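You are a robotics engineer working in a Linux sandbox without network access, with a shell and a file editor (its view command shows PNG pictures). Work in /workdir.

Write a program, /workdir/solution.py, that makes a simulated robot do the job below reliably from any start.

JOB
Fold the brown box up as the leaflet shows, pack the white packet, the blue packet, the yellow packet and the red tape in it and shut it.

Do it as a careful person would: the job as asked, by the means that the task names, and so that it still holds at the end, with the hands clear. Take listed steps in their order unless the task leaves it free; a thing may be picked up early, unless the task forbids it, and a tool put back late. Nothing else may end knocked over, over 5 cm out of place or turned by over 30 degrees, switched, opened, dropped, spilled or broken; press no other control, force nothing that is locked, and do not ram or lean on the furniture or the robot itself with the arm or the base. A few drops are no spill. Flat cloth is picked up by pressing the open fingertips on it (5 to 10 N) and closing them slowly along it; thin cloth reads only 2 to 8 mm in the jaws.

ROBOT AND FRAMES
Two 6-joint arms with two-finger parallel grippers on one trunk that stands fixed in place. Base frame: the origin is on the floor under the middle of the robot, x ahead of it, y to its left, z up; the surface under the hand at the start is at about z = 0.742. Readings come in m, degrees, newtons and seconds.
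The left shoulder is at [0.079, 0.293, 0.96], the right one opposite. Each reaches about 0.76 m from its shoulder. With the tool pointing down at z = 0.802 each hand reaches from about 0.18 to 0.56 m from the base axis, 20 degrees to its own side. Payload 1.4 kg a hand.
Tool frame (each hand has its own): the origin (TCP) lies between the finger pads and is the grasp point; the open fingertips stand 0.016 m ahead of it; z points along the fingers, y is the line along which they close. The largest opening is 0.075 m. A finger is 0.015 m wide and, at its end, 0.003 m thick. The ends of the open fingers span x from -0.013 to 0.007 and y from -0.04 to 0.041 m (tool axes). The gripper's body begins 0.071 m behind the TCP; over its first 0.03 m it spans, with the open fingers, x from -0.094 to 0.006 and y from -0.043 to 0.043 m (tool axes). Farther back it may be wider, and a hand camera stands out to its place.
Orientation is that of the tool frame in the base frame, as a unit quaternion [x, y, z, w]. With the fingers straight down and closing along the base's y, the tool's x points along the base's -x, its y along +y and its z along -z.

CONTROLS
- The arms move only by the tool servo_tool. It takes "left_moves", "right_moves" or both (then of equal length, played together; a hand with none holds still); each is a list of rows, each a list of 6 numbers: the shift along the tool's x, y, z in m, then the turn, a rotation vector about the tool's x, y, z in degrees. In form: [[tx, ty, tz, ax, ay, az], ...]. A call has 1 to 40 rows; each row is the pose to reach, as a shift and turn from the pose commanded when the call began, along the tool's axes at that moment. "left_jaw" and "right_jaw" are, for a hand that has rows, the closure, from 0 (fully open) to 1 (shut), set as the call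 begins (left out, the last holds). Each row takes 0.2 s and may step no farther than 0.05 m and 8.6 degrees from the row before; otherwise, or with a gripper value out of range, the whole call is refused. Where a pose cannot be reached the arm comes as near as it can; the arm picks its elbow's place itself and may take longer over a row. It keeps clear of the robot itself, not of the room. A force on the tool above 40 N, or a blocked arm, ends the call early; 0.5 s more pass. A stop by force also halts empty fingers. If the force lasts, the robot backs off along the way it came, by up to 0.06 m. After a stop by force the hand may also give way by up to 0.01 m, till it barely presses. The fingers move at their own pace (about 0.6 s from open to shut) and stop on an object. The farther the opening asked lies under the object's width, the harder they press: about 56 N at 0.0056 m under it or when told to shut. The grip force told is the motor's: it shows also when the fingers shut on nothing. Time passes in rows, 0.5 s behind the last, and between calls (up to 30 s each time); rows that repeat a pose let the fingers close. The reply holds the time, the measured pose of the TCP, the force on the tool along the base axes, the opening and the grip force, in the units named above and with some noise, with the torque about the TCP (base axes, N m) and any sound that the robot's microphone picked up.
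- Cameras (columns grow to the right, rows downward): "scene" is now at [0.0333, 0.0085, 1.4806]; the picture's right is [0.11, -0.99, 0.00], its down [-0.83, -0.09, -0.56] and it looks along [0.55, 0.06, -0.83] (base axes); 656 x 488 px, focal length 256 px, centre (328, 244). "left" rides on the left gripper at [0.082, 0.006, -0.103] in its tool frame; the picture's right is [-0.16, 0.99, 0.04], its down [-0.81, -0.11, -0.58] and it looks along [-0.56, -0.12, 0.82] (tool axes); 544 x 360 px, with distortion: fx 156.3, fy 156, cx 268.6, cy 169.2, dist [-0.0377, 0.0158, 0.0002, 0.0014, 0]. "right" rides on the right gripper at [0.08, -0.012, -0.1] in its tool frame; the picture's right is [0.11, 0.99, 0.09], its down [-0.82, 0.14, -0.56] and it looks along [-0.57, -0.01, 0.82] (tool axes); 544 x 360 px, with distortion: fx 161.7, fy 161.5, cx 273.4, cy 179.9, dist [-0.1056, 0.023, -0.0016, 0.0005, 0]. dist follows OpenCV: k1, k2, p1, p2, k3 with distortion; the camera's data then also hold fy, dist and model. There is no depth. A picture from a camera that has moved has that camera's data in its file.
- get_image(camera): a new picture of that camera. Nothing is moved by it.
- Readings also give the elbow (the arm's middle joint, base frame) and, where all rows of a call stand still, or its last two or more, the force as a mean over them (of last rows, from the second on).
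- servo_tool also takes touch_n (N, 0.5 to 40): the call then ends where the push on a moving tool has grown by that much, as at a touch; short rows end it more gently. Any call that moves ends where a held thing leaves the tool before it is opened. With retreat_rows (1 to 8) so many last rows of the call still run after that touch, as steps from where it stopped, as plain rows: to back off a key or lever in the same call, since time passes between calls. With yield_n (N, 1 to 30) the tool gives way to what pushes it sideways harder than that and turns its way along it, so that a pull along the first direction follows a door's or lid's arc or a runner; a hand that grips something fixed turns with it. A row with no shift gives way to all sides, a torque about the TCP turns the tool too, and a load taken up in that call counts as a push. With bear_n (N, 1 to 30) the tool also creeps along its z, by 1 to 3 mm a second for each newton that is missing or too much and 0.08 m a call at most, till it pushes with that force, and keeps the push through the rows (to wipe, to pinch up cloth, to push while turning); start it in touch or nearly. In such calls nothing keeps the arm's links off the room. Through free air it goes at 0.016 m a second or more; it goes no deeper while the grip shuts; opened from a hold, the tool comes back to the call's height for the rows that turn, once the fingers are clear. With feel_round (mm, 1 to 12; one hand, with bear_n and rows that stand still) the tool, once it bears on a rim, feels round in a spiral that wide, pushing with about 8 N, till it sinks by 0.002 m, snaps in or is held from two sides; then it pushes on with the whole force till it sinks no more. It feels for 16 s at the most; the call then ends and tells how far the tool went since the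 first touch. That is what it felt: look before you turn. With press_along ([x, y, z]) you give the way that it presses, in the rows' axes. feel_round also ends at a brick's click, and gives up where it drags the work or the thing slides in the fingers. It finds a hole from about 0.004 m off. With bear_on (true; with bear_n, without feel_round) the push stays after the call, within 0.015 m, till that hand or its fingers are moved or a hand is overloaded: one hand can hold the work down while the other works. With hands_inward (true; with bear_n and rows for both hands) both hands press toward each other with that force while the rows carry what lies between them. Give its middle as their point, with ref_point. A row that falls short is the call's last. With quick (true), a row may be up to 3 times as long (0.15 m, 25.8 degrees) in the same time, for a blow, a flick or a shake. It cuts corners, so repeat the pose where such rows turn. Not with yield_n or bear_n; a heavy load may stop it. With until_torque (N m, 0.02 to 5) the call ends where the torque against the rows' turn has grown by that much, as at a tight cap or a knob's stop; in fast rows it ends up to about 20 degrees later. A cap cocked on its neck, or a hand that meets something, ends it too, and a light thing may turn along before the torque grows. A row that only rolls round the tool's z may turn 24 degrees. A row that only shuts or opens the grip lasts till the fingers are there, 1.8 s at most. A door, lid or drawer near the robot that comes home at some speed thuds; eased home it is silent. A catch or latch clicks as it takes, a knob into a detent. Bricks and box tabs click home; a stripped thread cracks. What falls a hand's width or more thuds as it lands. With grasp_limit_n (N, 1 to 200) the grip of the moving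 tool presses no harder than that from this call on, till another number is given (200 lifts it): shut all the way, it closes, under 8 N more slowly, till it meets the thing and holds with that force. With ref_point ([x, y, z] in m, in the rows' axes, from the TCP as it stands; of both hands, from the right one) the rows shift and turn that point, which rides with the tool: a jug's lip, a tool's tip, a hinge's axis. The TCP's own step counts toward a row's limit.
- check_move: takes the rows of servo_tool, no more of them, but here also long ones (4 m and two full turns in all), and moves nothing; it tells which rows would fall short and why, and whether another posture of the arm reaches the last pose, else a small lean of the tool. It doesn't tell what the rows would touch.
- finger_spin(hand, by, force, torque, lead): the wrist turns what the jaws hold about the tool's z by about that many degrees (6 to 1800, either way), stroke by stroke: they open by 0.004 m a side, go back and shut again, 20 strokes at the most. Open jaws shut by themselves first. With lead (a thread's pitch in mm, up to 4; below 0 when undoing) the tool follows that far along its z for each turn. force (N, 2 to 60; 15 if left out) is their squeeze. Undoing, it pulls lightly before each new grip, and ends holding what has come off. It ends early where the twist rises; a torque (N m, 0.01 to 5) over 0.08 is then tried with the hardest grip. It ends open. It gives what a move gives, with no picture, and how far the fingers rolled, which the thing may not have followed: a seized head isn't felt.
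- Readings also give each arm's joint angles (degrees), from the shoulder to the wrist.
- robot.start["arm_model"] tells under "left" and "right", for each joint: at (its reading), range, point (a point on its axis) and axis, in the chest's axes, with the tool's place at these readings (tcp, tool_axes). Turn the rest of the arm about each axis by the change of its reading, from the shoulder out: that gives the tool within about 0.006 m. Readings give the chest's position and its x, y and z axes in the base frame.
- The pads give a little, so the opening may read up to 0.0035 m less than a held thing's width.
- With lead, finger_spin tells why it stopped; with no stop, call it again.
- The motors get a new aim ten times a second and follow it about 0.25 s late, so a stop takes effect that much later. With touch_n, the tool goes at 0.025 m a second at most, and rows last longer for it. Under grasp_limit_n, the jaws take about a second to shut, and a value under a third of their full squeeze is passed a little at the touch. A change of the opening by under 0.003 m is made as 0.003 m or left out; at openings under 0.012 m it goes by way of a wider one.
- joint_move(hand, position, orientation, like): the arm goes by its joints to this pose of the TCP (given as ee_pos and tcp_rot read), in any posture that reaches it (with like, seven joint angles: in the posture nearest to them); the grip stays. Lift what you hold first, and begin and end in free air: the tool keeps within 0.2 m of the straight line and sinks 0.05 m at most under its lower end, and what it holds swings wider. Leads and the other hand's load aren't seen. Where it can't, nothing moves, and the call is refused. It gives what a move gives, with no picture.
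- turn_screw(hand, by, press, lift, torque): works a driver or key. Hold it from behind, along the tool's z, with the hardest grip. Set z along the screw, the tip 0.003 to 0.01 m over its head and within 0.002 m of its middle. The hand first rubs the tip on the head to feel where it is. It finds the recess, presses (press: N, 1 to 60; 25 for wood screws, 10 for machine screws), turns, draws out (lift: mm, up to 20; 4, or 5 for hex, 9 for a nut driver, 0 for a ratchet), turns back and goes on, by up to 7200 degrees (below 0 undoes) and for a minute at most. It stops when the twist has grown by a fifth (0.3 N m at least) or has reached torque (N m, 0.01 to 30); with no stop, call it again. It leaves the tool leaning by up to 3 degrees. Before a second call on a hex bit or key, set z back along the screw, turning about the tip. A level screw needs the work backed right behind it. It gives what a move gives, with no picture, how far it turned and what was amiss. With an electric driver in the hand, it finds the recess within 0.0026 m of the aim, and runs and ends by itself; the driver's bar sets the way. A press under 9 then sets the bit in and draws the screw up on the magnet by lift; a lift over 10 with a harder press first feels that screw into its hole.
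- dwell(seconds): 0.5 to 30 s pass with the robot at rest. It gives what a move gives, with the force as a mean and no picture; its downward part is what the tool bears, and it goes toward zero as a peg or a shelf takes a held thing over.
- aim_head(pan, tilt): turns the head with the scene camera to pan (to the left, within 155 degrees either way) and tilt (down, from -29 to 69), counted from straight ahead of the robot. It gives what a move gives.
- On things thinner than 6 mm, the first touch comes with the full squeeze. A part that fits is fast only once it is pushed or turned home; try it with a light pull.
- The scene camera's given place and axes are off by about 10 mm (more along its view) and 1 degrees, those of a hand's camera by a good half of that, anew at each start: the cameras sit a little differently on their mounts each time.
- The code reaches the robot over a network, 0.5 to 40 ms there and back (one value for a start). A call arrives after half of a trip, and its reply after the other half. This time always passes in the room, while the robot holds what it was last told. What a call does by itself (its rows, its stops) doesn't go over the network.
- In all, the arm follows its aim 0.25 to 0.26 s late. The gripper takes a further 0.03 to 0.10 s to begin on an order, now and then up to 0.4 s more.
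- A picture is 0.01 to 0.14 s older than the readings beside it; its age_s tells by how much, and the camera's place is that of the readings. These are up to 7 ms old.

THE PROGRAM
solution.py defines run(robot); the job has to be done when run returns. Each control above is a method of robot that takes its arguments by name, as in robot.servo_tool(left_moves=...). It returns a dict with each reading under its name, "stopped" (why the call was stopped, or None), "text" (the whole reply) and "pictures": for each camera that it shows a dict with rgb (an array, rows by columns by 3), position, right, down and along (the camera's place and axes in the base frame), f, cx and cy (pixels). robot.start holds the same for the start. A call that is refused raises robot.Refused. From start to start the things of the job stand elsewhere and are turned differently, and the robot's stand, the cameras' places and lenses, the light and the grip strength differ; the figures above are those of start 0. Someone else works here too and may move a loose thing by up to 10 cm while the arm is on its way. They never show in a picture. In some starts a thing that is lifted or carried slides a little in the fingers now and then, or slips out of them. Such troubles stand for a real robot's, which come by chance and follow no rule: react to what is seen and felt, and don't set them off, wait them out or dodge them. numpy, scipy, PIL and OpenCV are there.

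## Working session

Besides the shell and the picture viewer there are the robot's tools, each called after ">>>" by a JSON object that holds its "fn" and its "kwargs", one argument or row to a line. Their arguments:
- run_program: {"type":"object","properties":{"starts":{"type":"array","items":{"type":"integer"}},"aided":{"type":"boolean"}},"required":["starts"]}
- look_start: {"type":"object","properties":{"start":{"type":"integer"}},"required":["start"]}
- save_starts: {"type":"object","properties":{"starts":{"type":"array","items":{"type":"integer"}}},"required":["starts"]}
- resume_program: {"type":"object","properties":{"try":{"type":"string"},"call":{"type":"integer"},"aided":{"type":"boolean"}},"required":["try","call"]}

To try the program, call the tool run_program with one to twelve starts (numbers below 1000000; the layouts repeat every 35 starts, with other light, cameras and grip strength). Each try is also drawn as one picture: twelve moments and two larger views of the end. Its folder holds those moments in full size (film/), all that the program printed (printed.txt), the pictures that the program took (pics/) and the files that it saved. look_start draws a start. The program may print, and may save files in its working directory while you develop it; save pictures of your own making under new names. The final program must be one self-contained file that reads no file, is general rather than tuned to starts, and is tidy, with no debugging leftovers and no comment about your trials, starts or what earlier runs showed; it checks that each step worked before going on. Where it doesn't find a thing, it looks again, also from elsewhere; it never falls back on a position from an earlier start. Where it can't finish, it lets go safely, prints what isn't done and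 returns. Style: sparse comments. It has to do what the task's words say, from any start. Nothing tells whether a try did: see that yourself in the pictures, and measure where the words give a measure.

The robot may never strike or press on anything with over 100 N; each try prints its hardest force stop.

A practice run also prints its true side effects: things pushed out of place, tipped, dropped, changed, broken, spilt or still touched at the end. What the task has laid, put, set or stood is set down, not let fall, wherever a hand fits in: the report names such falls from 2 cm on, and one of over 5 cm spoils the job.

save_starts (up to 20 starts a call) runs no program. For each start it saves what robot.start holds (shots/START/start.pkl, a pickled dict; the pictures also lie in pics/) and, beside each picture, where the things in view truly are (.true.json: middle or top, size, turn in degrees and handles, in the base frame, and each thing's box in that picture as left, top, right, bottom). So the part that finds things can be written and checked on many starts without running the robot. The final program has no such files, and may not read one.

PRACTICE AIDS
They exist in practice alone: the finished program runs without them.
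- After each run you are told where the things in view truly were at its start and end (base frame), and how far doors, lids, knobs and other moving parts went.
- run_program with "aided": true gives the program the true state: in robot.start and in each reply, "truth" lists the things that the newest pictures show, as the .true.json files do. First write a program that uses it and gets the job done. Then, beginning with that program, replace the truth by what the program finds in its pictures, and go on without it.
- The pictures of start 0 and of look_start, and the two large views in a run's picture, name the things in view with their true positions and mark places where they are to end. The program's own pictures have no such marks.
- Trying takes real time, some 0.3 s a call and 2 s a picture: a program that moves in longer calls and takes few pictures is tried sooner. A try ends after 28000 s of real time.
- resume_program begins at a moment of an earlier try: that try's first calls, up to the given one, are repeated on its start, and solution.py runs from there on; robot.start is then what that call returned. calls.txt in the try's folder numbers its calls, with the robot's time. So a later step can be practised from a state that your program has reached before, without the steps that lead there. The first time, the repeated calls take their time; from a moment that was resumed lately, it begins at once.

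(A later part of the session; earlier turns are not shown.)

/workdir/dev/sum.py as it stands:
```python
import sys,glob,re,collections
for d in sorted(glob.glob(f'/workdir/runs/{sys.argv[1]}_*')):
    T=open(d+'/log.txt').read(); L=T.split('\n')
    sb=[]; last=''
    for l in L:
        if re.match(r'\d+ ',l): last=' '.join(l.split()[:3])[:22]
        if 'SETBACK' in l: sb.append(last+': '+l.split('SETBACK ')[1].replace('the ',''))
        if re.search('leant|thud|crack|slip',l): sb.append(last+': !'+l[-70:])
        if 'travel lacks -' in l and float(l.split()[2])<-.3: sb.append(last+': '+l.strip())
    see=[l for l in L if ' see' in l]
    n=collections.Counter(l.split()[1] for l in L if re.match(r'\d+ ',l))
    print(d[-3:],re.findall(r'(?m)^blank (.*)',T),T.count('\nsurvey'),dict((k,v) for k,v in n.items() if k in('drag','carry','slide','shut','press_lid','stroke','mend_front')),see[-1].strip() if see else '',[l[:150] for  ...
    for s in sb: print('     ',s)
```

>>> {"fn": "run_program", "kwargs": {
  "starts": [273,275,277,278,279,261,262,339],
  "aided": true
}}

```text
start 273: the program ran to its end; ended at 1584 s after 733 calls; force stops 0; side effects: none; picture: runs/106_start273/film.png
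truly, at the start (base frame, m): brown box middle [0.477, -0.332, 0.732], turned 176.0 degrees; white packet middle [0.617, -0.117, 0.741], turned -167.0 degrees; brown box inside top [0.477, -0.334, 0.733], turned 176.0 degrees; blue packet middle [0.561, 0.027, 0.741], turned 37.0 degrees; yellow packet middle [0.421, -0.073, 0.74], turned -73.0 degrees; red tape middle [0.465, 0.01, 0.74], turned 147.0 degrees; polishing case middle [0.394, 0.421, 0.767], turned -91.0 degrees; brown box right side middle [0.36, -0.325, 0.732], turned to 0.0 degrees (shut 90.0, open 0.0); brown box right front ear middle [0.368, -0.203, 0.732], turned to -0.0 degrees (shut 90.0, open 0.0); brown polish bar middle [0.557, 0.315, 0.742], turned -90.0 degrees; brown box right back ear middle [0.353, -0.447, 0.732], turned to 0.0 degrees (shut 90.0, open 0.0); white polish bar middle [0.612, 0.377, 0.742], turned -123.0 degrees; wax tin middle [0.595, 0.532, 0.743], turned -115.0 degrees; oil bottle middle [0.572, 0.256, 0.768], turned -65.0 degrees; green polish bar middle [0.62, 0.472, 0.742], turned -71.0 degrees; brown box front wall middle [0.484, -0.21, 0.732], turned to -0.0 degrees (shut 90.0, open 0.0)
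truly, at the end (base frame, m): brown box inside top [0.452, -0.106, 0.733], turned 177.0 degrees; polishing case middle [0.394, 0.421, 0.767], turned -91.0 degrees
truly, parts that move: brown box right side turns from 90 (shut) to 0 (open) degrees: 0 at the start, 0 to 149.2 on the way, 89.6 at the end; brown box right front ear turns from 90 (shut) to 0 (open) degrees: -0 at the start, -30.6 to 151.6 on the way, 89.6 at the end; brown box right back ear turns from 90 (shut) to 0 (open) degrees: 0 at the start, -31 to 157.1 on the way, 89.5 at the end; brown box front wall turns from 90 (shut) to 0 (open) degrees: -0 at the start, -0.1 to 90.8 on the way, 89.5 at the end; brown box wall top turns from 90 (shut) to 0 (open) degrees: -0 at the start, -0.1 to 98.1 on the way, 80.6 at the end; brown box inner wall turns from 90 (shut) to 0 (open) degrees: 0 at the start, 0 to 111.5 on the way, 98.5 at the end; brown box back wall turns from 90 (shut) to 0 (open) degrees: -0 at the start, -0.2 to 90.5 on the way, 87.7 at the end; brown box right lid wing turns from 90 (shut) to 0 (open) degrees: 0 at the start, 0 to 161.3 on the way, 94.5 at the end

start 275: the program ran to its end; ended at 1684 s after 806 calls; force stops 2, the hardest at 40 N; side effects: none; picture: runs/106_start275/film.png
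truly, at the start (base frame, m): brown box middle [0.391, -0.142, 0.742], turned -179.0 degrees; white packet middle [0.319, 0.223, 0.752], turned -160.0 degrees; brown box inside top [0.391, -0.144, 0.744], turned -179.0 degrees; blue packet middle [0.581, 0.193, 0.751], turned 152.0 degrees; yellow packet middle [0.671, 0.16, 0.751], turned -11.0 degrees; red tape middle [0.448, 0.175, 0.75], turned 55.0 degrees; brown box right side middle [0.274, -0.145, 0.742], turned to 0.0 degrees (shut 90.0, open 0.0); brown box right front ear middle [0.271, -0.022, 0.742], turned to -0.0 degrees (shut 90.0, open 0.0); brown box front wall middle [0.388, -0.02, 0.742], turned to -0.0 degrees (shut 90.0, open 0.0); brown box wall top middle [0.388, 0.009, 0.742], turned to -0.0 degrees (shut 90.0, open 0.0); brown box inner wall middle [0.387, 0.037, 0.742], turned to 0.0 degrees (shut 90.0, open 0.0); small buffing wheel middle [0.31, 0.339, 0.748], turned -132.0 degrees; brown box right back ear middle [0.277, -0.267, 0.742], turned to 0.0 degrees (shut 90.0, open 0.0); brown box back wall middle [0.394, -0.265, 0.742], turned to -0.0 degrees (shut 90.0, open 0.0); brown box left side middle [0.508, -0.14, 0.742], turned to 0.0 degrees (shut 90.0, open 0.0); large buffing wheel middle [0.24, 0.351, 0.748], turned -88.0 degrees
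truly, at the end (base frame, m): brown box middle [0.41, -0.001, 0.742], turned 178.0 degrees; polishing case middle [0.219, 0.607, 0.778], turned -91.0 degrees; large buffing wheel middle [0.24, 0.351, 0.748], turned -88.0 degrees; oil bottle middle [0.389, 0.426, 0.779], turned -93.0 degrees; white polish bar middle [0.393, 0.585, 0.753], turned -89.0 degrees; brown polish bar middle [0.41, 0.525, 0.753], turned -85.0 degrees; small buffing wheel middle [0.31, 0.339, 0.748], turned -132.0 degrees; green polish bar middle [0.416, 0.649, 0.753], turned -117.0 degrees; knurled nut middle [0.411, 0.369, 0.748], turned 74.0 degrees; wax tin middle [0.434, 0.728, 0.754], turned -113.0 degrees; battery cell middle [0.308, -0.853, 0.779], turned 89.0 degrees; battery cell middle [0.352, -0.854, 0.779], turned 89.0 degrees
truly, parts that move: brown box right side turns from 90 (shut) to 0 (open) degrees: 0 at the start, 0 to 146.6 on the way, 89.8 at the end; brown box right front ear turns from 90 (shut) to 0 (open) degrees: -0 at the start, -23.9 to 150.5 on the way, 89.6 at the end; brown box front wall turns from 90 (shut) to 0 (open) degrees: -0 at the start, -0.1 to 90.7 on the way, 89.5 at the end; brown box wall top turns from 90 (shut) to 0 (open) degrees: -0 at the start, -0 to 98.3 on the way, 94.3 at the end; brown box inner wall turns from 90 (shut) to 0 (open) degrees: 0 at the start, 0 to 107.6 on the way, 84.9 at the end; brown box right back ear turns from 90 (shut) to 0 (open) degrees: 0 at the start, -24.3 to 155.1 on the way, 89.5 at the end; brown box back wall turns from 90 (shut) to 0 (open) degrees: -0 at the start, -0.7 to 90.5 on the way, 87.7 at the end; brown box left side turns from 90 (shut) to 0 (open) degrees: 0 at the start, 0 to 144.1 on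 the way, 89.7 at the end

start 277: the program ran to its end; ended at 1577 s after 754 calls; force stops 1, the hardest at 40 N; side effects: none; picture: runs/106_start277/film.png
truly, at the start (base frame, m): brown box middle [0.433, -0.158, 0.742], turned 171.0 degrees; white packet middle [0.332, 0.058, 0.751], turned 136.0 degrees; brown box inside top [0.433, -0.159, 0.743], turned 171.0 degrees; blue packet middle [0.354, 0.194, 0.751], turned 5.0 degrees; yellow packet middle [0.418, 0.133, 0.75], turned -148.0 degrees; red tape middle [0.544, 0.113, 0.75], turned -132.0 degrees; brown box right side middle [0.317, -0.14, 0.742], turned to 0.0 degrees (shut 90.0, open 0.0); brown box right front ear middle [0.336, -0.019, 0.742], turned to -0.0 degrees (shut 90.0, open 0.0); brown box right back ear middle [0.299, -0.261, 0.742], turned to 0.0 degrees (shut 90.0, open 0.0); brown box front wall middle [0.451, -0.037, 0.742], turned to -0.0 degrees (shut 90.0, open 0.0); brown box wall top middle [0.455, -0.008, 0.742], turned to -0.0 degrees (shut 90.0, open 0.0); brown box back wall middle [0.415, -0.279, 0.742], turned to -0.0 degrees (shut 90.0, open 0.0); brown box inner wall middle [0.46, 0.02, 0.742], turned to 0.0 degrees (shut 90.0, open 0.0); small buffing wheel middle [0.413, 0.288, 0.747], turned -133.0 degrees; large buffing wheel middle [0.302, 0.323, 0.747], turned -96.0 degrees; brown box left side middle [0.549, -0.175, 0.742], turned to 0.0 degrees (shut 90.0, open 0.0)
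truly, at the end (base frame, m): brown box inside top [0.404, -0.092, 0.743], turned -179.0 degrees; polishing case middle [0.303, 0.579, 0.777], turned -97.0 degrees; medium buffing wheel middle [0.18, 0.335, 0.747], turned -91.0 degrees; large buffing wheel middle [0.302, 0.323, 0.747], turned -96.0 degrees; brown polish bar middle [0.477, 0.468, 0.752], turned -92.0 degrees; white polish bar middle [0.49, 0.528, 0.752], turned -86.0 degrees; oil bottle middle [0.497, 0.414, 0.778], turned -93.0 degrees; green polish bar middle [0.507, 0.58, 0.752], turned -85.0 degrees; small buffing wheel middle [0.413, 0.288, 0.747], turned -133.0 degrees; knurled nut middle [0.495, 0.35, 0.748], turned 110.0 degrees
truly, parts that move: brown box right side turns from 90 (shut) to 0 (open) degrees: 0 at the start, 0 to 143.7 on the way, 89.6 at the end; brown box right front ear turns from 90 (shut) to 0 (open) degrees: -0 at the start, -16.7 to 151.3 on the way, 89.6 at the end; brown box right back ear turns from 90 (shut) to 0 (open) degrees: 0 at the start, -17.1 to 152.9 on the way, 89.8 at the end; brown box front wall turns from 90 (shut) to 0 (open) degrees: -0 at the start, -0.1 to 91.5 on the way, 89.5 at the end; brown box wall top turns from 90 (shut) to 0 (open) degrees: -0 at the start, -0 to 98.2 on the way, 80.3 at the end; brown box back wall turns from 90 (shut) to 0 (open) degrees: -0 at the start, -0.6 to 90.5 on the way, 87.7 at the end; brown box inner wall turns from 90 (shut) to 0 (open) degrees: 0 at the start, -0.1 to 110.2 on the way, 98.8 at the end; brown box left side turns from 90 (shut) to 0 (open) degrees: 0 at the start, 0 to 141.8 on the way, 89.6 at the end

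start 278: the program crashed; ended at 19 s after 10 calls; force stops 0; side effects: none; picture: runs/106_start278/film.png
truly, at the start (base frame, m): brown box middle [0.337, -0.055, 0.748], turned 137.0 degrees; white packet middle [0.511, 0.249, 0.757], turned 27.0 degrees; brown box inside top [0.336, -0.056, 0.749], turned 137.0 degrees; blue packet middle [0.705, -0.054, 0.757], turned -91.0 degrees; yellow packet middle [0.588, -0.039, 0.756], turned -139.0 degrees; red tape middle [0.555, 0.074, 0.756], turned 147.0 degrees; brown box right side middle [0.251, 0.025, 0.748], turned to -0.0 degrees (shut 90.0, open 0.0); brown box right front ear middle [0.335, 0.115, 0.748], turned to -0.0 degrees (shut 90.0, open 0.0); brown box left lid wing middle [0.249, -0.305, 0.748], turned to 0.0 degrees (shut 90.0, open 0.0); brown box right back ear middle [0.168, -0.064, 0.748], turned to 0.0 degrees (shut 90.0, open 0.0); brown box front wall middle [0.42, 0.035, 0.748], turned to -0.0 degrees (shut 90.0, open 0.0); brown box wall top middle [0.44, 0.056, 0.748], turned to -0.0 degrees (shut 90.0, open 0.0); brown box inner wall middle [0.459, 0.076, 0.748], turned to 0.0 degrees (shut 90.0, open 0.0); brown box back wall middle [0.253, -0.144, 0.748], turned to -0.0 degrees (shut 90.0, open 0.0); brown box lid flap middle [0.097, -0.312, 0.748], turned to 0.0 degrees (shut 90.0, open 0.0); brown box lid middle [0.173, -0.23, 0.748], turned to 0.0 degrees (shut 90.0, open 0.0)
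truly, at the end (base frame, m): brown box middle [0.337, -0.055, 0.748], turned 137.0 degrees; white packet middle [0.511, 0.249, 0.757], turned 27.0 degrees; brown box inside top [0.336, -0.056, 0.749], turned 137.0 degrees; blue packet middle [0.705, -0.054, 0.757], turned -91.0 degrees; yellow packet middle [0.588, -0.039, 0.756], turned -139.0 degrees; red tape middle [0.555, 0.074, 0.756], turned 147.0 degrees; brown box left lid wing middle [0.249, -0.305, 0.748], turned to 0.0 degrees (shut 90.0, open 0.0); medium buffing wheel middle [0.456, 0.418, 0.753], turned -125.0 degrees; brown box lid middle [0.173, -0.23, 0.748], turned to 0.0 degrees (shut 90.0, open 0.0); battery cell middle [-0.112, -0.696, 0.785], turned 50.0 degrees; battery cell middle [-0.145, -0.667, 0.785], turned 50.0 degrees; brown box left back ear middle [0.339, -0.224, 0.748], turned to 0.0 degrees (shut 90.0, open 0.0); battery cell middle [-0.178, -0.639, 0.785], turned 50.0 degrees
truly, parts that move: brown box right side turns from 90 (shut) to 0 (open) degrees: -0 at the start, -0 to -0 on the way, -0 at the end; brown box right front ear turns from 90 (shut) to 0 (open) degrees: -0 at the start, -0 to -0 on the way, -0 at the end; brown box left lid wing turns from 90 (shut) to 0 (open) degrees: 0 at the start, 0 to 0 on the way, 0 at the end; brown box right back ear turns from 90 (shut) to 0 (open) degrees: 0 at the start, 0 to 0 on the way, 0 at the end; brown box front wall turns from 90 (shut) to 0 (open) degrees: -0 at the start, -0 to -0 on the way, -0 at the end; brown box wall top turns from 90 (shut) to 0 (open) degrees: -0 at the start, -0 to -0 on the way, -0 at the end; brown box inner wall turns from 90 (shut) to 0 (open) degrees: 0 at the start, 0 to 0 on the way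, 0 at the end; brown box back wall turns from 90 (shut) to 0 (open) degrees: -0 at the start, -0 to -0 on the way, -0 at the end
Not done: find the box, fold its walls, fold its lid, pack it, shut it (the box's blank is not in sight).
Traceback (most recent call last):
  File "solution.py", line 2491, in run
    guarded(rig,rig.work)
    ~~~~~~~^^^^^^^^^^^^^^
  File "solution.py", line 2481, in guarded
    save(rig)
    ~~~~^^^^^
  File "solution.py", line 2391, in save
    os.makedirs('st',exist_ok=True); pickle.dump(state_of(rig), open(f'st/{name or rig.robot.calls}.pkl', 'wb'))
                                                 ~~~~~~~~^^^^^
  File "solution.py", line 2388, in state_of
    d['lenses']={k:pack_view(v,0) for k,v in rig.lenses.items()}; d.pop('fault',0); d['box']=(rig.box.pose,rig.box.angles); d['things']={n:(t.pose,t.size) for n,t in rig.things.items()}
                                                                                              ^^^^^^^^^^^^
AttributeError: 'NoneType' object has no attribute 'pose'

start 279: the program ran to its end; ended at 978 s after 364 calls; force stops 1, the hardest at 40 N; side effects: none; picture: runs/106_start279/film.png
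truly, at the start (base frame, m): brown box middle [0.373, -0.135, 0.738], turned 178.0 degrees; white packet middle [0.369, 0.163, 0.748], turned 170.0 degrees; brown box inside top [0.373, -0.136, 0.74], turned 178.0 degrees; blue packet middle [0.424, 0.237, 0.747], turned -49.0 degrees; yellow packet middle [0.476, 0.136, 0.747], turned 73.0 degrees; red tape middle [0.653, 0.141, 0.746], turned -86.0 degrees; brown box inner wall middle [0.378, 0.045, 0.738], turned to 0.0 degrees (shut 90.0, open 0.0); brown box right side middle [0.256, -0.132, 0.738], turned to 0.0 degrees (shut 90.0, open 0.0); small buffing wheel middle [0.382, 0.328, 0.744], turned -117.0 degrees; brown box wall top middle [0.377, 0.016, 0.738], turned to -0.0 degrees (shut 90.0, open 0.0); large buffing wheel middle [0.302, 0.337, 0.744], turned -87.0 degrees; brown box right back ear middle [0.253, -0.253, 0.738], turned to 0.0 degrees (shut 90.0, open 0.0); brown box back wall middle [0.37, -0.257, 0.738], turned to -0.0 degrees (shut 90.0, open 0.0); brown box front wall middle [0.376, -0.012, 0.738], turned to -0.0 degrees (shut 90.0, open 0.0); brown box right front ear middle [0.259, -0.009, 0.738], turned to -0.0 degrees (shut 90.0, open 0.0); brown box left side middle [0.49, -0.138, 0.738], turned to 0.0 degrees (shut 90.0, open 0.0)
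truly, at the end (base frame, m): brown box middle [0.269, -0.15, 0.738], turned -174.0 degrees; white packet middle [0.369, 0.163, 0.748], turned 170.0 degrees; brown box inside top [0.269, -0.152, 0.74], turned -174.0 degrees; blue packet middle [0.424, 0.237, 0.747], turned -49.0 degrees; yellow packet middle [0.476, 0.136, 0.747], turned 73.0 degrees; red tape middle [0.653, 0.141, 0.746], turned -86.0 degrees; polishing case middle [0.298, 0.594, 0.774], turned -102.0 degrees; brown box lid flap middle [0.307, -0.5, 0.738], turned to 0.0 degrees (shut 90.0, open 0.0); brown box right lid wing middle [0.189, -0.403, 0.738], turned to 0.0 degrees (shut 90.0, open 0.0); brown box lid middle [0.295, -0.388, 0.738], turned to 0.0 degrees (shut 90.0, open 0.0); medium buffing wheel middle [0.197, 0.337, 0.744], turned -75.0 degrees; large buffing wheel middle [0.302, 0.337, 0.744], turned -87.0 degrees; brown box right back ear middle [0.166, -0.284, 0.738], turned to 0.0 degrees (shut 90.0, open 0.0); brown box left lid wing middle [0.402, -0.38, 0.738], turned to 0.4 degrees (shut 90.0, open 0.0); small buffing wheel middle [0.382, 0.328, 0.744], turned -117.0 degrees; oil bottle middle [0.467, 0.407, 0.775], turned -75.0 degrees
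truly, parts that move: brown box inner wall turns from 90 (shut) to 0 (open) degrees: 0 at the start, 0 to 0 on the way, -0 at the end; brown box right side turns from 90 (shut) to 0 (open) degrees: 0 at the start, 0 to 0 on the way, -0 at the end; brown box wall top turns from 90 (shut) to 0 (open) degrees: -0 at the start, -0 to -0 on the way, -0 at the end; brown box right back ear turns from 90 (shut) to 0 (open) degrees: 0 at the start, 0 to 0.1 on the way, 0 at the end; brown box back wall turns from 90 (shut) to 0 (open) degrees: -0 at the start, -0 to -0 on the way, -0 at the end; brown box front wall turns from 90 (shut) to 0 (open) degrees: -0 at the start, -0 to 0.2 on the way, 0.2 at the end; brown box right front ear turns from 90 (shut) to 0 (open) degrees: -0 at the start, -0 to 0.1 on the way, 0 at the end; brown box left side turns from 90 (shut) to 0 (open) degrees: 0 at the start, 0 to 110.6 on the way, 51.6 at the end
Not done: fold its walls, fold its lid, pack it, shut it (the left side doesn't stay folded).

start 261: the program ran to its end; ended at 1229 s after 450 calls; force stops 3, the hardest at 54 N; side effects: none; picture: runs/106_start261/film.png
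truly, at the start (base frame, m): brown box middle [0.315, -0.138, 0.736], turned 146.0 degrees; white packet middle [0.426, 0.205, 0.746], turned -108.0 degrees; brown box inside top [0.314, -0.14, 0.738], turned 146.0 degrees; blue packet middle [0.469, 0.127, 0.745], turned -112.0 degrees; yellow packet middle [0.369, 0.112, 0.745], turned 29.0 degrees; red tape middle [0.547, 0.008, 0.744], turned 51.0 degrees; brown box front wall middle [0.384, -0.037, 0.736], turned to -0.0 degrees (shut 90.0, open 0.0); brown box right side middle [0.218, -0.072, 0.736], turned to 0.0 degrees (shut 90.0, open 0.0); brown box wall top middle [0.4, -0.014, 0.736], turned to -0.0 degrees (shut 90.0, open 0.0); brown box left side middle [0.411, -0.204, 0.736], turned to 0.0 degrees (shut 90.0, open 0.0); brown box right front ear middle [0.287, 0.029, 0.736], turned to -0.0 degrees (shut 90.0, open 0.0); brown box back wall middle [0.246, -0.239, 0.736], turned to -0.0 degrees (shut 90.0, open 0.0); brown box inner wall middle [0.416, 0.01, 0.736], turned to 0.0 degrees (shut 90.0, open 0.0); brown box left front ear middle [0.48, -0.103, 0.736], turned to -0.0 degrees (shut 90.0, open 0.0); brown box right back ear middle [0.149, -0.173, 0.736], turned to 0.0 degrees (shut 90.0, open 0.0); brown box left back ear middle [0.342, -0.305, 0.736], turned to 0.0 degrees (shut 90.0, open 0.0)
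truly, at the end (base frame, m): brown box middle [0.311, -0.149, 0.737], turned 147.0 degrees; white packet middle [0.426, 0.205, 0.746], turned -108.0 degrees; brown box inside top [0.31, -0.15, 0.738], turned 147.0 degrees; blue packet middle [0.282, -0.502, 0.765], turned 152.0 degrees; yellow packet middle [0.6, -0.069, 0.745], turned -8.0 degrees; red tape middle [0.547, 0.008, 0.744], turned 51.0 degrees; brown box lid flap middle [0.118, -0.443, 0.737], turned to 0.0 degrees (shut 90.0, open 0.0); brown box left lid wing middle [0.267, -0.41, 0.737], turned to 0.1 degrees (shut 90.0, open 0.0); brown box lid middle [0.18, -0.349, 0.736], turned to 0.0 degrees (shut 90.0, open 0.0); brown box left back ear middle [0.317, -0.264, 0.767], turned to 89.9 degrees (shut 90.0, open 0.0); medium buffing wheel middle [0.418, 0.386, 0.742], turned -97.0 degrees; box leaflet middle [0.48, -0.336, 0.868], turned -119.0 degrees; brown box back wall middle [0.244, -0.251, 0.737], turned to -0.0 degrees (shut 90.0, open 0.0); brown box left side middle [0.392, -0.202, 0.762], turned to 78.9 degrees (shut 90.0, open 0.0)
truly, parts that move: brown box front wall turns from 90 (shut) to 0 (open) degrees: -0 at the start, -0.5 to 0.3 on the way, 0 at the end; brown box right side turns from 90 (shut) to 0 (open) degrees: 0 at the start, 0 to 142.1 on the way, 76.9 at the end; brown box wall top turns from 90 (shut) to 0 (open) degrees: -0 at the start, -0 to 1 on the way, 0.6 at the end; brown box left side turns from 90 (shut) to 0 (open) degrees: 0 at the start, 0 to 144.4 on the way, 78.9 at the end; brown box right front ear turns from 90 (shut) to 0 (open) degrees: -0 at the start, -12.7 to 156.2 on the way, 92.3 at the end; brown box back wall turns from 90 (shut) to 0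 (open) degrees: -0 at the start, -0.6 to 0.3 on the way, -0 at the end; brown box inner wall turns from 90 (shut) to 0 (open) degrees: 0 at the start, 0 to 1.3 on the way, 1.1 at the end; brown box left front ear turns from 90 (shut) to 0 (open) degrees: -0 at the start, -18.2 to 147.8 on the way, 87 at the end
Not done: fold its walls, fold its lid, pack it, shut it (the box doesn't get to a place where it can be worked on).

start 262: the program ran to its end; ended at 1908 s after 861 calls; force stops 1, the hardest at 40 N; side effects: none; picture: runs/106_start262/film.png
truly, at the start (base frame, m): brown box middle [0.442, -0.321, 0.741], turned 169.0 degrees; white packet middle [0.45, -0.027, 0.751], turned -26.0 degrees; brown box inside top [0.442, -0.322, 0.743], turned 169.0 degrees; blue packet middle [0.354, -0.093, 0.75], turned 155.0 degrees; yellow packet middle [0.538, 0.043, 0.75], turned -180.0 degrees; red tape middle [0.664, -0.023, 0.749], turned -11.0 degrees; polishing case middle [0.345, 0.413, 0.777], turned -94.0 degrees; brown box right side middle [0.327, -0.299, 0.741], turned to 0.0 degrees (shut 90.0, open 0.0); brown box right front ear middle [0.35, -0.178, 0.741], turned to -0.0 degrees (shut 90.0, open 0.0); white polish bar middle [0.519, 0.384, 0.752], turned -92.0 degrees; oil bottle middle [0.486, 0.246, 0.778], turned -56.0 degrees; medium buffing wheel middle [0.257, 0.17, 0.747], turned -70.0 degrees; brown box right back ear middle [0.304, -0.418, 0.741], turned to 0.0 degrees (shut 90.0, open 0.0); large buffing wheel middle [0.379, 0.16, 0.747], turned -66.0 degrees; green polish bar middle [0.553, 0.466, 0.752], turned -67.0 degrees; brown box front wall middle [0.465, -0.201, 0.741], turned to -0.0 degrees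 (shut 90.0, open 0.0)
truly, at the end (base frame, m): brown box inside top [0.407, -0.11, 0.743], turned 168.0 degrees; polishing case middle [0.345, 0.413, 0.777], turned -94.0 degrees; white polish bar middle [0.519, 0.384, 0.752], turned -92.0 degrees; wax tin middle [0.552, 0.541, 0.753], turned -34.0 degrees; brown box back wall middle [0.388, -0.204, 0.767], turned to 87.7 degrees (shut 90.0, open 0.0); green polish bar middle [0.553, 0.466, 0.752], turned -67.0 degrees; medium buffing wheel middle [0.257, 0.17, 0.747], turned -70.0 degrees
truly, parts that move: brown box right side turns from 90 (shut) to 0 (open) degrees: 0 at the start, 0 to 146.3 on the way, 90.1 at the end; brown box right front ear turns from 90 (shut) to 0 (open) degrees: -0 at the start, -23 to 149.5 on the way, 89.6 at the end; brown box right back ear turns from 90 (shut) to 0 (open) degrees: 0 at the start, -23.3 to 158.7 on the way, 89.5 at the end; brown box front wall turns from 90 (shut) to 0 (open) degrees: -0 at the start, -1 to 91.8 on the way, 89.5 at the end; brown box wall top turns from 90 (shut) to 0 (open) degrees: -0 at the start, -0.1 to 98.1 on the way, 80.3 at the end; brown box back wall turns from 90 (shut) to 0 (open) degrees: -0 at the start, -0.2 to 90.5 on the way, 87.7 at the end; brown box inner wall turns from 90 (shut) to 0 (open) degrees: 0 at the start, 0 to 108.3 on the way, 98.8 at the end; brown box right lid wing turns from 90 (shut) to 0 (open) degrees: 0 at the start, 0 to 160.4 on the way, 94.4 at the end

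start 339: the program ran to its end; ended at 1484 s after 732 calls; force stops 1, the hardest at 40 N; side effects: none; picture: runs/106_start339/film.png
truly, at the start (base frame, m): brown box middle [0.419, -0.126, 0.746], turned 179.0 degrees; white packet middle [0.44, 0.168, 0.756], turned 125.0 degrees; brown box inside top [0.419, -0.128, 0.748], turned 179.0 degrees; blue packet middle [0.275, 0.188, 0.755], turned 6.0 degrees; yellow packet middle [0.469, 0.25, 0.755], turned 62.0 degrees; red tape middle [0.628, 0.15, 0.754], turned -126.0 degrees; brown box right front ear middle [0.304, -0.001, 0.746], turned to -0.0 degrees (shut 90.0, open 0.0); brown box right side middle [0.302, -0.124, 0.746], turned to 0.0 degrees (shut 90.0, open 0.0); knurled nut middle [0.343, 0.303, 0.752], turned 78.0 degrees; brown box front wall middle [0.421, -0.004, 0.746], turned to -0.0 degrees (shut 90.0, open 0.0); small buffing wheel middle [0.287, 0.347, 0.752], turned -100.0 degrees; brown box inner wall middle [0.423, 0.053, 0.746], turned to 0.0 degrees (shut 90.0, open 0.0); brown box wall top middle [0.422, 0.025, 0.746], turned to -0.0 degrees (shut 90.0, open 0.0); oil bottle middle [0.414, 0.395, 0.783], turned -102.0 degrees; large buffing wheel middle [0.212, 0.338, 0.752], turned -70.0 degrees; brown box right back ear middle [0.299, -0.246, 0.746], turned to 0.0 degrees (shut 90.0, open 0.0)
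truly, at the end (base frame, m): brown box middle [0.411, 0.011, 0.746], turned 174.0 degrees; polishing case middle [0.17, 0.578, 0.782], turned -86.0 degrees; green polish bar middle [0.335, 0.606, 0.757], turned -86.0 degrees; white polish bar middle [0.36, 0.548, 0.757], turned -77.0 degrees; large buffing wheel middle [0.212, 0.338, 0.752], turned -70.0 degrees; brown polish bar middle [0.376, 0.464, 0.757], turned -75.0 degrees; small buffing wheel middle [0.287, 0.347, 0.752], turned -100.0 degrees; oil bottle middle [0.414, 0.395, 0.783], turned -102.0 degrees; knurled nut middle [0.343, 0.303, 0.752], turned 78.0 degrees; polishing kit leaflet middle [0.562, 0.593, 0.877], turned -83.0 degrees
truly, parts that move: brown box right front ear turns from 90 (shut) to 0 (open) degrees: -0 at the start, -36.6 to 154.9 on the way, 89.6 at the end; brown box right side turns from 90 (shut) to 0 (open) degrees: 0 at the start, 0 to 150.8 on the way, 90.1 at the end; brown box front wall turns from 90 (shut) to 0 (open) degrees: -0 at the start, -0.3 to 90.8 on the way, 89.5 at the end; brown box inner wall turns from 90 (shut) to 0 (open) degrees: 0 at the start, 0 to 109.3 on the way, 98.2 at the end; brown box wall top turns from 90 (shut) to 0 (open) degrees: -0 at the start, -0.1 to 98.1 on the way, 80.9 at the end; brown box right back ear turns from 90 (shut) to 0 (open) degrees: 0 at the start, -37.1 to 151.8 on the way, 89.5 at the end; brown box right lid wing turns from 90 (shut) to 0 (open) degrees: 0 at the start, 0 to 160 on the way, 93.8 at the end; brown box lid flap turns from 90 (shut) to 0 (open) degrees: 0 at the start, 0 to 97.3 on the way, 85.4 at the end
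```

```bash
cd /workdir/dev; python3 sum.py 106
```

```text
261 ['0.42'] 1 {'stroke': 8, 'drag': 3, 'carry': 8} 446 see2 0.77 ['END 446 Failed("the box doesn\'t get to a place where it can be worked on") {\'reach\': 596, \'things\': 24, \'table\': 32, \'leaflet\': 16, \'leaflet2\': 432, \'', 'DONE 450 1228.9'] Not done: fold its walls, fold its lid, pack it, shut it (the box doesn't get to a place where it can be worked on).

      170 stroke right: right hand was stopped
      304 carry blue: right hand was stopped
262 ['0.49'] 1 {'stroke': 24, 'carry': 7, 'drag': 5, 'slide': 1, 'shut': 1} 860 see4 0.79 bw=92/88 lid=89/94 flap=101/85!?32 RBe=100/90! ['DONE 861 1907.7'] 
      144 stroke left: right hand was stopped
273 ['0.61'] 1 {'stroke': 19, 'drag': 5, 'carry': 6, 'shut': 1} 732 see3 0.78 bw=93/88 lid=88/94 flap=71/85! ['DONE 733 1583.7'] 
275 ['0.71'] 1 {'stroke': 25, 'drag': 5, 'carry': 4, 'shut': 1} 805 see3 0.78 bw=93/88 lid=89/94 flap=105/85!?32 ['DONE 806 1684.1'] 
      93 stroke right: right hand was stopped
      179 stroke left: right hand was stopped
277 ['0.72'] 1 {'stroke': 24, 'drag': 2, 'carry': 4, 'shut': 1} 753 see5 0.80 bw=91/88 lid=90/94 flap=89/85 Lw=112/96!?32 ['DONE 754 1576.6'] 
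      68 stroke right: right hand was stopped
278 ['0.38', '0.39', '0.38'] 0 {}  ['END 10 Failed("the box\'s blank is not in sight") {} [(\'work\', 2343), (\'prepare\', 2272), (\'<genexpr>\', 2272), (\'survey\', 1411), (\'find_blank\', 1407)]', 'DONE 10 0'] Not done: find the box, fold its walls, fold its lid, pack it, shut it (the box's blank is not in sight).
Traceback (most recent call last):
279 ['0.54'] 1 {'stroke': 5} 360 see4 0.47 POSE!-12,4/-5 Rs=77/-0! Rw=63/0! Ls=76/52! LFe=15/0! LBe=8/0! Lw=12/0! ['END 360 Failed("the left side doesn\'t stay folded") {} [(\'work\', 2343), (\'fold_tray\', 2279), (\'crease\', 2247)]', 'DONE 364 978.5'] Not done: fold its walls, fold its lid, pack it, shut it (the left side doesn't stay folded).

      72 stroke left: right hand was stopped
      116 lay_over left: left side slips from fingers
      116 lay_over left: !  SETBACK the left side slips from the fingers
      144 lay_over left: left side slips from fingers
      144 lay_over left: !  SETBACK the left side slips from the fingers
      159 lay_over left: left side slips from fingers
      159 lay_over left: !  SETBACK the left side slips from the fingers
      177 lay_over left: left side slips from fingers
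      177 lay_over left: !  SETBACK the left side slips from the fingers
      195 lay_over left: right hand was stopped
      214 lay_over left: left side slips from fingers
      214 lay_over left: !  SETBACK the left side slips from the fingers
      232 lay_over left: left side slips from fingers
      232 lay_over left: !  SETBACK the left side slips from the fingers
      251 lay_over left: left side slips from fingers
      251 lay_over left: !  SETBACK the left side slips from the fingers
      271 lay_over left: left side slips from fingers
      271 lay_over left: !  SETBACK the left side slips from the fingers
      290 lay_over left: left side slips from fingers
      290 lay_over left: !  SETBACK the left side slips from the fingers
      307 lay_over left: left side slips from fingers
      307 lay_over left: !  SETBACK the left side slips from the fingers
      327 lay_over left: left side slips from fingers
      327 lay_over left: !  SETBACK the left side slips from the fingers
      343 lay_over left: left side slips from fingers
      343 lay_over left: !  SETBACK the left side slips from the fingers
339 ['0.78'] 1 {'stroke': 23, 'drag': 2, 'carry': 4, 'shut': 1} 731 see2 0.85 bw=93/88 lid=87/94 flap=106/85!?32 ['DONE 732 1484.0'] 
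      53 stroke right: right hand was stopped
```

```bash
cd /workdir/dev; head -52 ../runs/106_start279/log.txt | cut -c1-190; cat r4.py
```

```text
blank 0.54
table 0.56 0.42 [ 232.1 -135.2  742.     0.     0.    -6.3] [349.1 -13.1   0.    0.    0.    0.3]
  travel lacks 0.3 22 2 left [2.2 1.7]
table 0.94 0.67 [ 230.5 -137.9  741.2    0.     0.    -6. ] [355.   0.   0.   0.   0.   0.]
survey 16 [0.2 1.8 0.8 0.9 1.  0.7 0.7 1.2 6.7 5.3 4.6 9.3 1.1 1.4 5.7 0.2] [ 376.  -137.   742.7] [  0.    0.  178.7]
42 stroke left side 150 r(0,180,0,30)1.0
  48 held -12,-6,37,22: r -104,-5,8 e-4,-5,-8 F-3,-0,16 o56.7 | box373,-135/178 B=424,237,747/-49 Ls=6 R=653,141,746/-86 W=369,163,748/170 Y=476,136,747/73
  54 see2 0.73 moved10,2/1 Ls=7/6?7
  56 see3 0.78 moved10,2/1 Ls=4/6
56 stroke left side 150 r(0,180,0,30)1.0
  64 held -12,-6,37,22: r -106,-5,8 e-6,-5,-8 F-4,0,15 o56.8 | box365,-136/179 Ls=45
  70 see2 0.71 moved11,3/0 Ls=31/23!?5
  72 see3 0.77 moved12,3/1 Ls=21/23
72 stroke left side 150 r(0,180,0,30)1.0
  # 80 servo_tool stopped in row 2 (right hand): the force on the tool passed its limit at 40 N (the readings are from after the stop); th []
  SETBACK the right hand was stopped
  85 see2 0.77 moved16,1/1 Ls=14/31!?7
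  88 see1 0.73 Ls=26?19
  91 see2 0.71 Ls=34/31
91 stroke left side 150 r(0,180,0,30)1.0
  104 held -15,-6,9,7: r -79,-9,0 e-0,-9,-8 F-3,-2,17 o27.2 | box328,-140/-178 Ls=99
  110 see2 0.53 moved24,3/1 Rs=46/0! Ls=61/57
  112 see3 0.46 POSE!-27,-0/-2 Rs=31/0! RFe=4/0 Ls=89/57! LFe=9/0!
  114 see4 0.61 moved22,2/1 Rs=65/0! Ls=63/57
  116 see5 0.61 moved22,3/2 Rs=65/0! Ls=63/57
116 lay_over left side 150 r(0,180,0,28)1.0
  119 pinch 25,36,25,36: r -109,-0,36 e1,-0,-1 F1,-0,0 | box308,-144/-177 Ls=56
  SETBACK the left side slips from the fingers
  124 see2 0.57 moved9,-0/-0 Rs=53/0! Ls=61/56
  126 see1 0.70 Rs=53/0! Ls=54/56?7
  129 see2 0.70 Rs=53/0! Ls=55/56
129 stroke left side 150 r(22,180,0,30)1.0
  138 held -39,-7,-6,11: r -64,14,2 e6,-8,-9 F-2,-0,15 o37.9 | box302,-143/-177 Ls=111
  144 see2 0.63 moved16,0/0 Rs=104/0! Ls=66/64
144 lay_over left side 150 r(0,180,0,28)1.0
  150 pinch 20,39,20,39: r -111,-0,39 e-2,2,2 F0,1,1 | box291,-145/-176 Ls=64
  SETBACK the left side slips from the fingers
  155 see2 0.62 Rs=102/0! Ls=63/64 LBe=-6/0
  157 see1 0.83 Rs=75/0! Rw=42/0! Ls=62/64?6
  159 see2 0.67 Ls=63/64
159 lay_over left side 150 r(-25,180,0,28)1.0
  166 pinch 23,38,23,38: r -112,-24,38 e-1,1,2 F1,0,-0 | box287,-145/-176 Ls=60
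  SETBACK the left side slips from the fingers
  171 see2 0.61 Rs=101/0! Ls=62/60
  173 see1 0.76 Rs=77/0! Rw=44/0! Ls=57/60?6
  175 see2 0.61 Ls=59/60
  177 see3 0.67 Rs=76/0! RFe=8/0! Rw=44 Ls=59/60
177 lay_over left side 150 r(25,180,0,28)1.0
  185 pinch 24,37,24,37: r -113,24,37 e0,-1,2 F1,0,1 | box284,-145/-176 Ls=59
  SETBACK the left side slips from the fingers
  190 see2 0.57 Rs=101/0! Ls=62/59
  192 see1 0.70 Rs=79/0! Rw=45/0! Ls=58/59?6
from dbg import *
import sys,glob
def rec(path):
    d=pickle.load(open(path if path[0]=='/' else '/workdir/runs/'+path.replace('/','/rec/')+'.pkl','rb'))
    calls,st,arms,known=d['state']; rig=SimpleNamespace(box=Carton(*st['box']),off=st['off'],robot=SimpleNamespace(known=known))
    d['before']=rig.box; d['true']=true_box(rig); d['views']=[unpack_view(v) for v in d['views']]; d['st']=st; d['known']=known; d['calls']=calls
    return d
if __name__=='__main__':
    rows=[]
    for a in sys.argv[1:]:
        d=rec(a); row=[]
        for v in d['views'][:2]:
            im=v.rgb.astype(np.uint8)
            if not v.arm:
                c=v.project(apply(d['true'].pose,[0,.08,0])).astype(int); im=cv2.resize(im[c[1]-66:c[1]+54,c[0]-110:c[0]+110],None,fx=3,fy=3,interpolation=cv2.INTER_CUBIC)
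            row.append(im)
        rows.append(np.hstack(row))
    cv2.imwrite('/workdir/view/a.png',np.vstack(rows)[...,::-1])
```

```bash
cd /workdir/dev; sed -n '75,$p' track.py
```

```text
    seen = invert(view.pose)
    return [apply(seen @ box.frames[name], border * MM) for name, border in zip(PANELS, BORDERS)]


def chroma(rgb):
    return -np.diff(np.log(rgb + 6), axis=-1)


def bare_table(view, table, shrink=1):
    """The part of a picture that shows the table before the leaflet."""
    tile = corners((0, 50), (0, 50), [0])[[0, 1, 3, 2]]
    tiles = corners(range(5, 350, 50), range(-400, 400, 50), [0])[:, None] + tile
    return silhouette(view, apply(invert(view.pose) @ table, tiles * MM), shrink) > 0


def tints(views, box, table):
    """The colours of the table and of the card as a camera sees them."""
    found = [], []
    for view in views:
        card = silhouette(view, box_borders(view, box)) > 0
        for colours, mask in zip(found, (bare_table(view, table) & ~card, card)):
            colours.append(chroma(view.rgb[mask & (view.hidden == 0)]))
    return [np.median(np.vstack(colours), 0) for colours in found]


class Evidence:
    """What a picture says for and against the states that the box may be in."""

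    def __init__(self, view, table, tint):
        self.view, self.tint, self.shrink = view, tint, view.shrink
        rgb, hidden = (cv2.resize(image, None, fx=1 / self.shrink, fy=1 / self.shrink, interpolation=cv2.INTER_AREA) for image in (view.rgb, view.hidden))
        axis = (tint[1] - tint[0]) / np.sum((tint[1] - tint[0]) ** 2)
        warmth, hue = np.moveaxis((chroma(rgb) - tint[0]) @ np.array([axis, axis[::-1] * [1, -1]]).T, -1, 0)
        card = np.clip(5 * np.minimum(warmth - 0.5, 0.25 + 0.25 * warmth - np.abs(hue)), -1, 1)
        card = np.where(card < 0, card, card * np.where(bare_table(view, table, self.shrink), 0.8, 0.1))
        self.cover = np.float32(card * np.clip(rgb.sum(2) / 60 - 0.5, 0, 1) * (hidden == 0))
        logs = cv2.GaussianBlur(np.log(rgb + 15), (0, 0), 0.8)
        dx, dy = (cv2.Sobel(logs, -1, *order, scale=0.125) for order in ((1, 0), (0, 1)))
        self.grain = np.dstack([(dx * dx - dy * dy).sum(2), 2 * (dx * dy).sum(2)]) / ((dx * dx + dy * dy).sum(2, keepdims=True) + 0.004)
        self.roots = np.sqrt(view.rgb + 5)

    def across(self, pixels, normals):
        """From 1 where the picture has an edge with the given normal to -1 where it has one along it."""
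        grain, (x, y) = sample(self.grain, (pixels + 0.5) / self.shrink - 0.5), np.moveaxis(normals, -1, 0)
        return grain[..., 0] * (x * x - y * y) + grain[..., 1] * 2 * x * y

    def matches(self, box):
        pixels, normals, weights = edges(self.view, box)
        return self.across(pixels, normals), weights

    def score(self, box, finely=True):
        score = 0.2 * np.vdot(self.cover, np.float32(silhouette(self.view, box_borders(self.view, box), self.shrink)))
        if finely:
            matches, weights = self.matches(box)
            score += (matches - np.where(CREASES, 0.25, 0.45)) @ weights
        return score

    def trace(self, box, reach):
        """The nearest edges in the picture."""
        pixels, normals, weights = edges(self.view, box)
        steps = np.arange(-reach * self.shrink - 2, reach * self.shrink + 2.1, 0.5)
        lines = pixels[:, None] + steps[:, None] * normals[:, None]
        profile = sum(sample(self.roots, lines + k * self.shrink * normals[:, None, ::-1] * [1, -1]) for k in (-1, 0, 1)) / 3
        slope = np.linalg.norm(ndimage.gaussian_filter1d(profile, 1.4, axis=1, order=1), axis=2)
        peaks = (slope[:, 4:-4] >= slope[:, 3:-5]) & (slope[:, 4:-4] >= slope[:, 5:-3])
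        peak = (peaks * slope[:, 4:-4] / (1 + (steps[4:-4] / reach / self.shrink) ** 2)).argmax(1)
        before, top, after = (slope[np.arange(len(peak)), peak + k] for k in (3, 4, 5))
        shift = steps[peak + 4] + 0.25 * np.clip((before - after) / (before - 2 * top + after - 1e-9), -2, 2)
        return pixels + shift[:, None] * normals, normals, weights * peaks.any(1) * np.clip(top / 0.5 - 0.2, 0, 1) * np.where(CREASES, 0.3, 1)


class Fit:
    """A search for the state of the box that fits the pictures best."""

    def __init__(self, evidence, box):
        self.evidence, self.box, self.leads, self.agreed = evidence, box, {}, 0

    def score(self, box, finely=True):
        return sum(each.score(box, finely) for each in self.evidence)

    def slide(self, steps, finely=True):
        best = self.score(self.box, finely)
        for step in steps:
            changes = list(np.vstack([np.eye(3), -np.eye(3)]) * [step, step, step / 3])
            for _ in range(40):
                for k, change in enumerate(changes):
                    box = altered(self.box, [], change)
                    if (score := self.score(box, finely)) > best:
                        best, self.box, changes = score, box, changes[k:] + changes[:k]
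                        break
                else:
                    break

    def swing(self, name, back=None, reluctance=5):
        """Tries a crease at all its angles; another may bend back by as much."""
        low, high = (-50, 115) if "ear" in name else (-3, 108)
        changes = np.arange(-200, 200, 4.0)
        changes = changes[(changes == 0) | (np.abs(self.box.angles[name] + changes - (low + high) / 2) < (high - low) / 2)]
        if back:
            changes = changes[(changes == 0) | (np.abs(self.box.angles[back] - changes - 50) < 55)]
        boxes = [altered(self.box, [name, back][:1 + bool(back)], [0, 0, 0, change, -change]) for change in changes]
        scores = np.array([self.score(box) for box in boxes]) - reluctance * np.minimum(np.abs(changes) / 30, 1)
        self.box = boxes[scores.argmax()]
        if not back:
            self.leads[name] = scores.max() - scores[np.abs(changes - changes[scores.argmax()]) > 14].max()
        return abs(changes[scores.argmax()]) > 6

    def refine(self, spreads):
        """Fits the pose and the angles to the edges; the spreads say how freely each angle may change."""
        names, start, count = list(spreads), self.box, 3 + len(spreads)
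        stiffness = np.diag(np.r_[6, 6, 2, list(spreads.values()), [0.3] * 2 * len(self.evidence)] ** -2.0)
        state = np.zeros(len(stiffness))
        nearby = [altered(start, names, change) for change in np.eye(count)]
        slopes = [np.dstack([edges(each.view, box, 0)[0] for box in nearby]) - edges(each.view, start, 0)[0][..., None] for each in self.evidence]
        for reach in (2.5, 1.5, 1.5):
            rows = []
            for k, (each, slope) in enumerate(zip(self.evidence, slopes)):
                found, normals, weights = each.trace(self.box, reach)
                rates = np.c_[np.einsum("ni,nij->nj", normals, slope) / each.shrink, np.kron(np.eye(len(slopes))[k], normals)]
                misses = ((found - edges(each.view, self.box)[0]) * normals).sum(1) / each.shrink + rates[:, :count] @ state[:count]
                rows.append(np.c_[rates, misses, weights][weights > 0])
            rates, misses, weights = np.hsplit(np.vstack(rows), [-2, -1])
            for _ in range(5):
                weighted = rates * weights / (1 + ((misses - rates @ state[:, None]) / (0.3 * reach)) ** 2)
                state = np.linalg.solve(weighted.T @ rates + stiffness, weighted.T @ misses[:, 0])
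            self.box = altered(start, names, state[:count])

    def agreement(self):
        """For each panel: how much of its cut edges should show, and how much of that does."""
        matches, weights = np.hstack([each.matches(self.box) for each in self.evidence])
        owners, weights = np.tile(OWNERS, len(self.evidence)), weights * np.tile(~CREASES, len(self.evidence))
        return [np.bincount(owners, weights * share, len(PANELS)) for share in (1, matches > 0.4)]

    def doubt(self, name):
        """How many degrees a crease's angle may be off."""
        told = sum(sharpness(each.view, self.box, name, each.matches(self.box)[0] > 0.3) for each in self.evidence)
        return max((told + 1e-3) ** -0.5, 10 - self.leads.get(name, 10))

    def roam(self):
        """Searches far and wide."""
        boxes = [altered(self.box, [], change) for change in corners(range(-180, 181, 20), range(-240, 241, 20), range(-60, 61, 10))]
        self.box = max(boxes, key=lambda box: self.score(box, False))
        return self

    def descend(self, names, steps):
        self.slide(steps, False)
        for _ in range(3):
            changed = [self.swing(name) for name in names]
            changed += [self.swing(PANELS[name].parent, name) for name in names if PANELS[name].parent in names and "ear" not in name and "wing" not in name]
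            before = self.box.pose
            self.slide((4, 1.5))
            if gap(before, self.box.pose)[0] < 0.003 and (len(names) < 2 or not any(changed)):
                break
        return self.box, dict(self.leads)

    def run(self, names, fixed=()):
        """Fits the pose and the named creases, and others only where the pictures speak against them."""
        def spreads():
            return {name: 6 if name in self.leads else 0.6 for name, angle in self.box.angles.items()
                    if name in self.leads or abs(angle) > 4 and name not in fixed}

        ends = [Fit(self.evidence, self.box).descend(names, steps) for steps in ((), (16, 6))]
        self.box, self.leads = max(ends, key=lambda end: self.score(end[0]))
        self.refine(spreads())
        shown, found = self.agreement()
        for name, odd in zip(PANELS, found < 0.5 * shown - 4):
            if odd and name not in (*names, "floor") and not self.swing(name, reluctance=90 if name in fixed else 30):
                del self.leads[name]
        if len(self.leads) > len(names):
            self.refine(spreads())
        shown, found = self.agreement()
        self.agreed = found.sum() / (shown.sum() + 30)
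        return self
```

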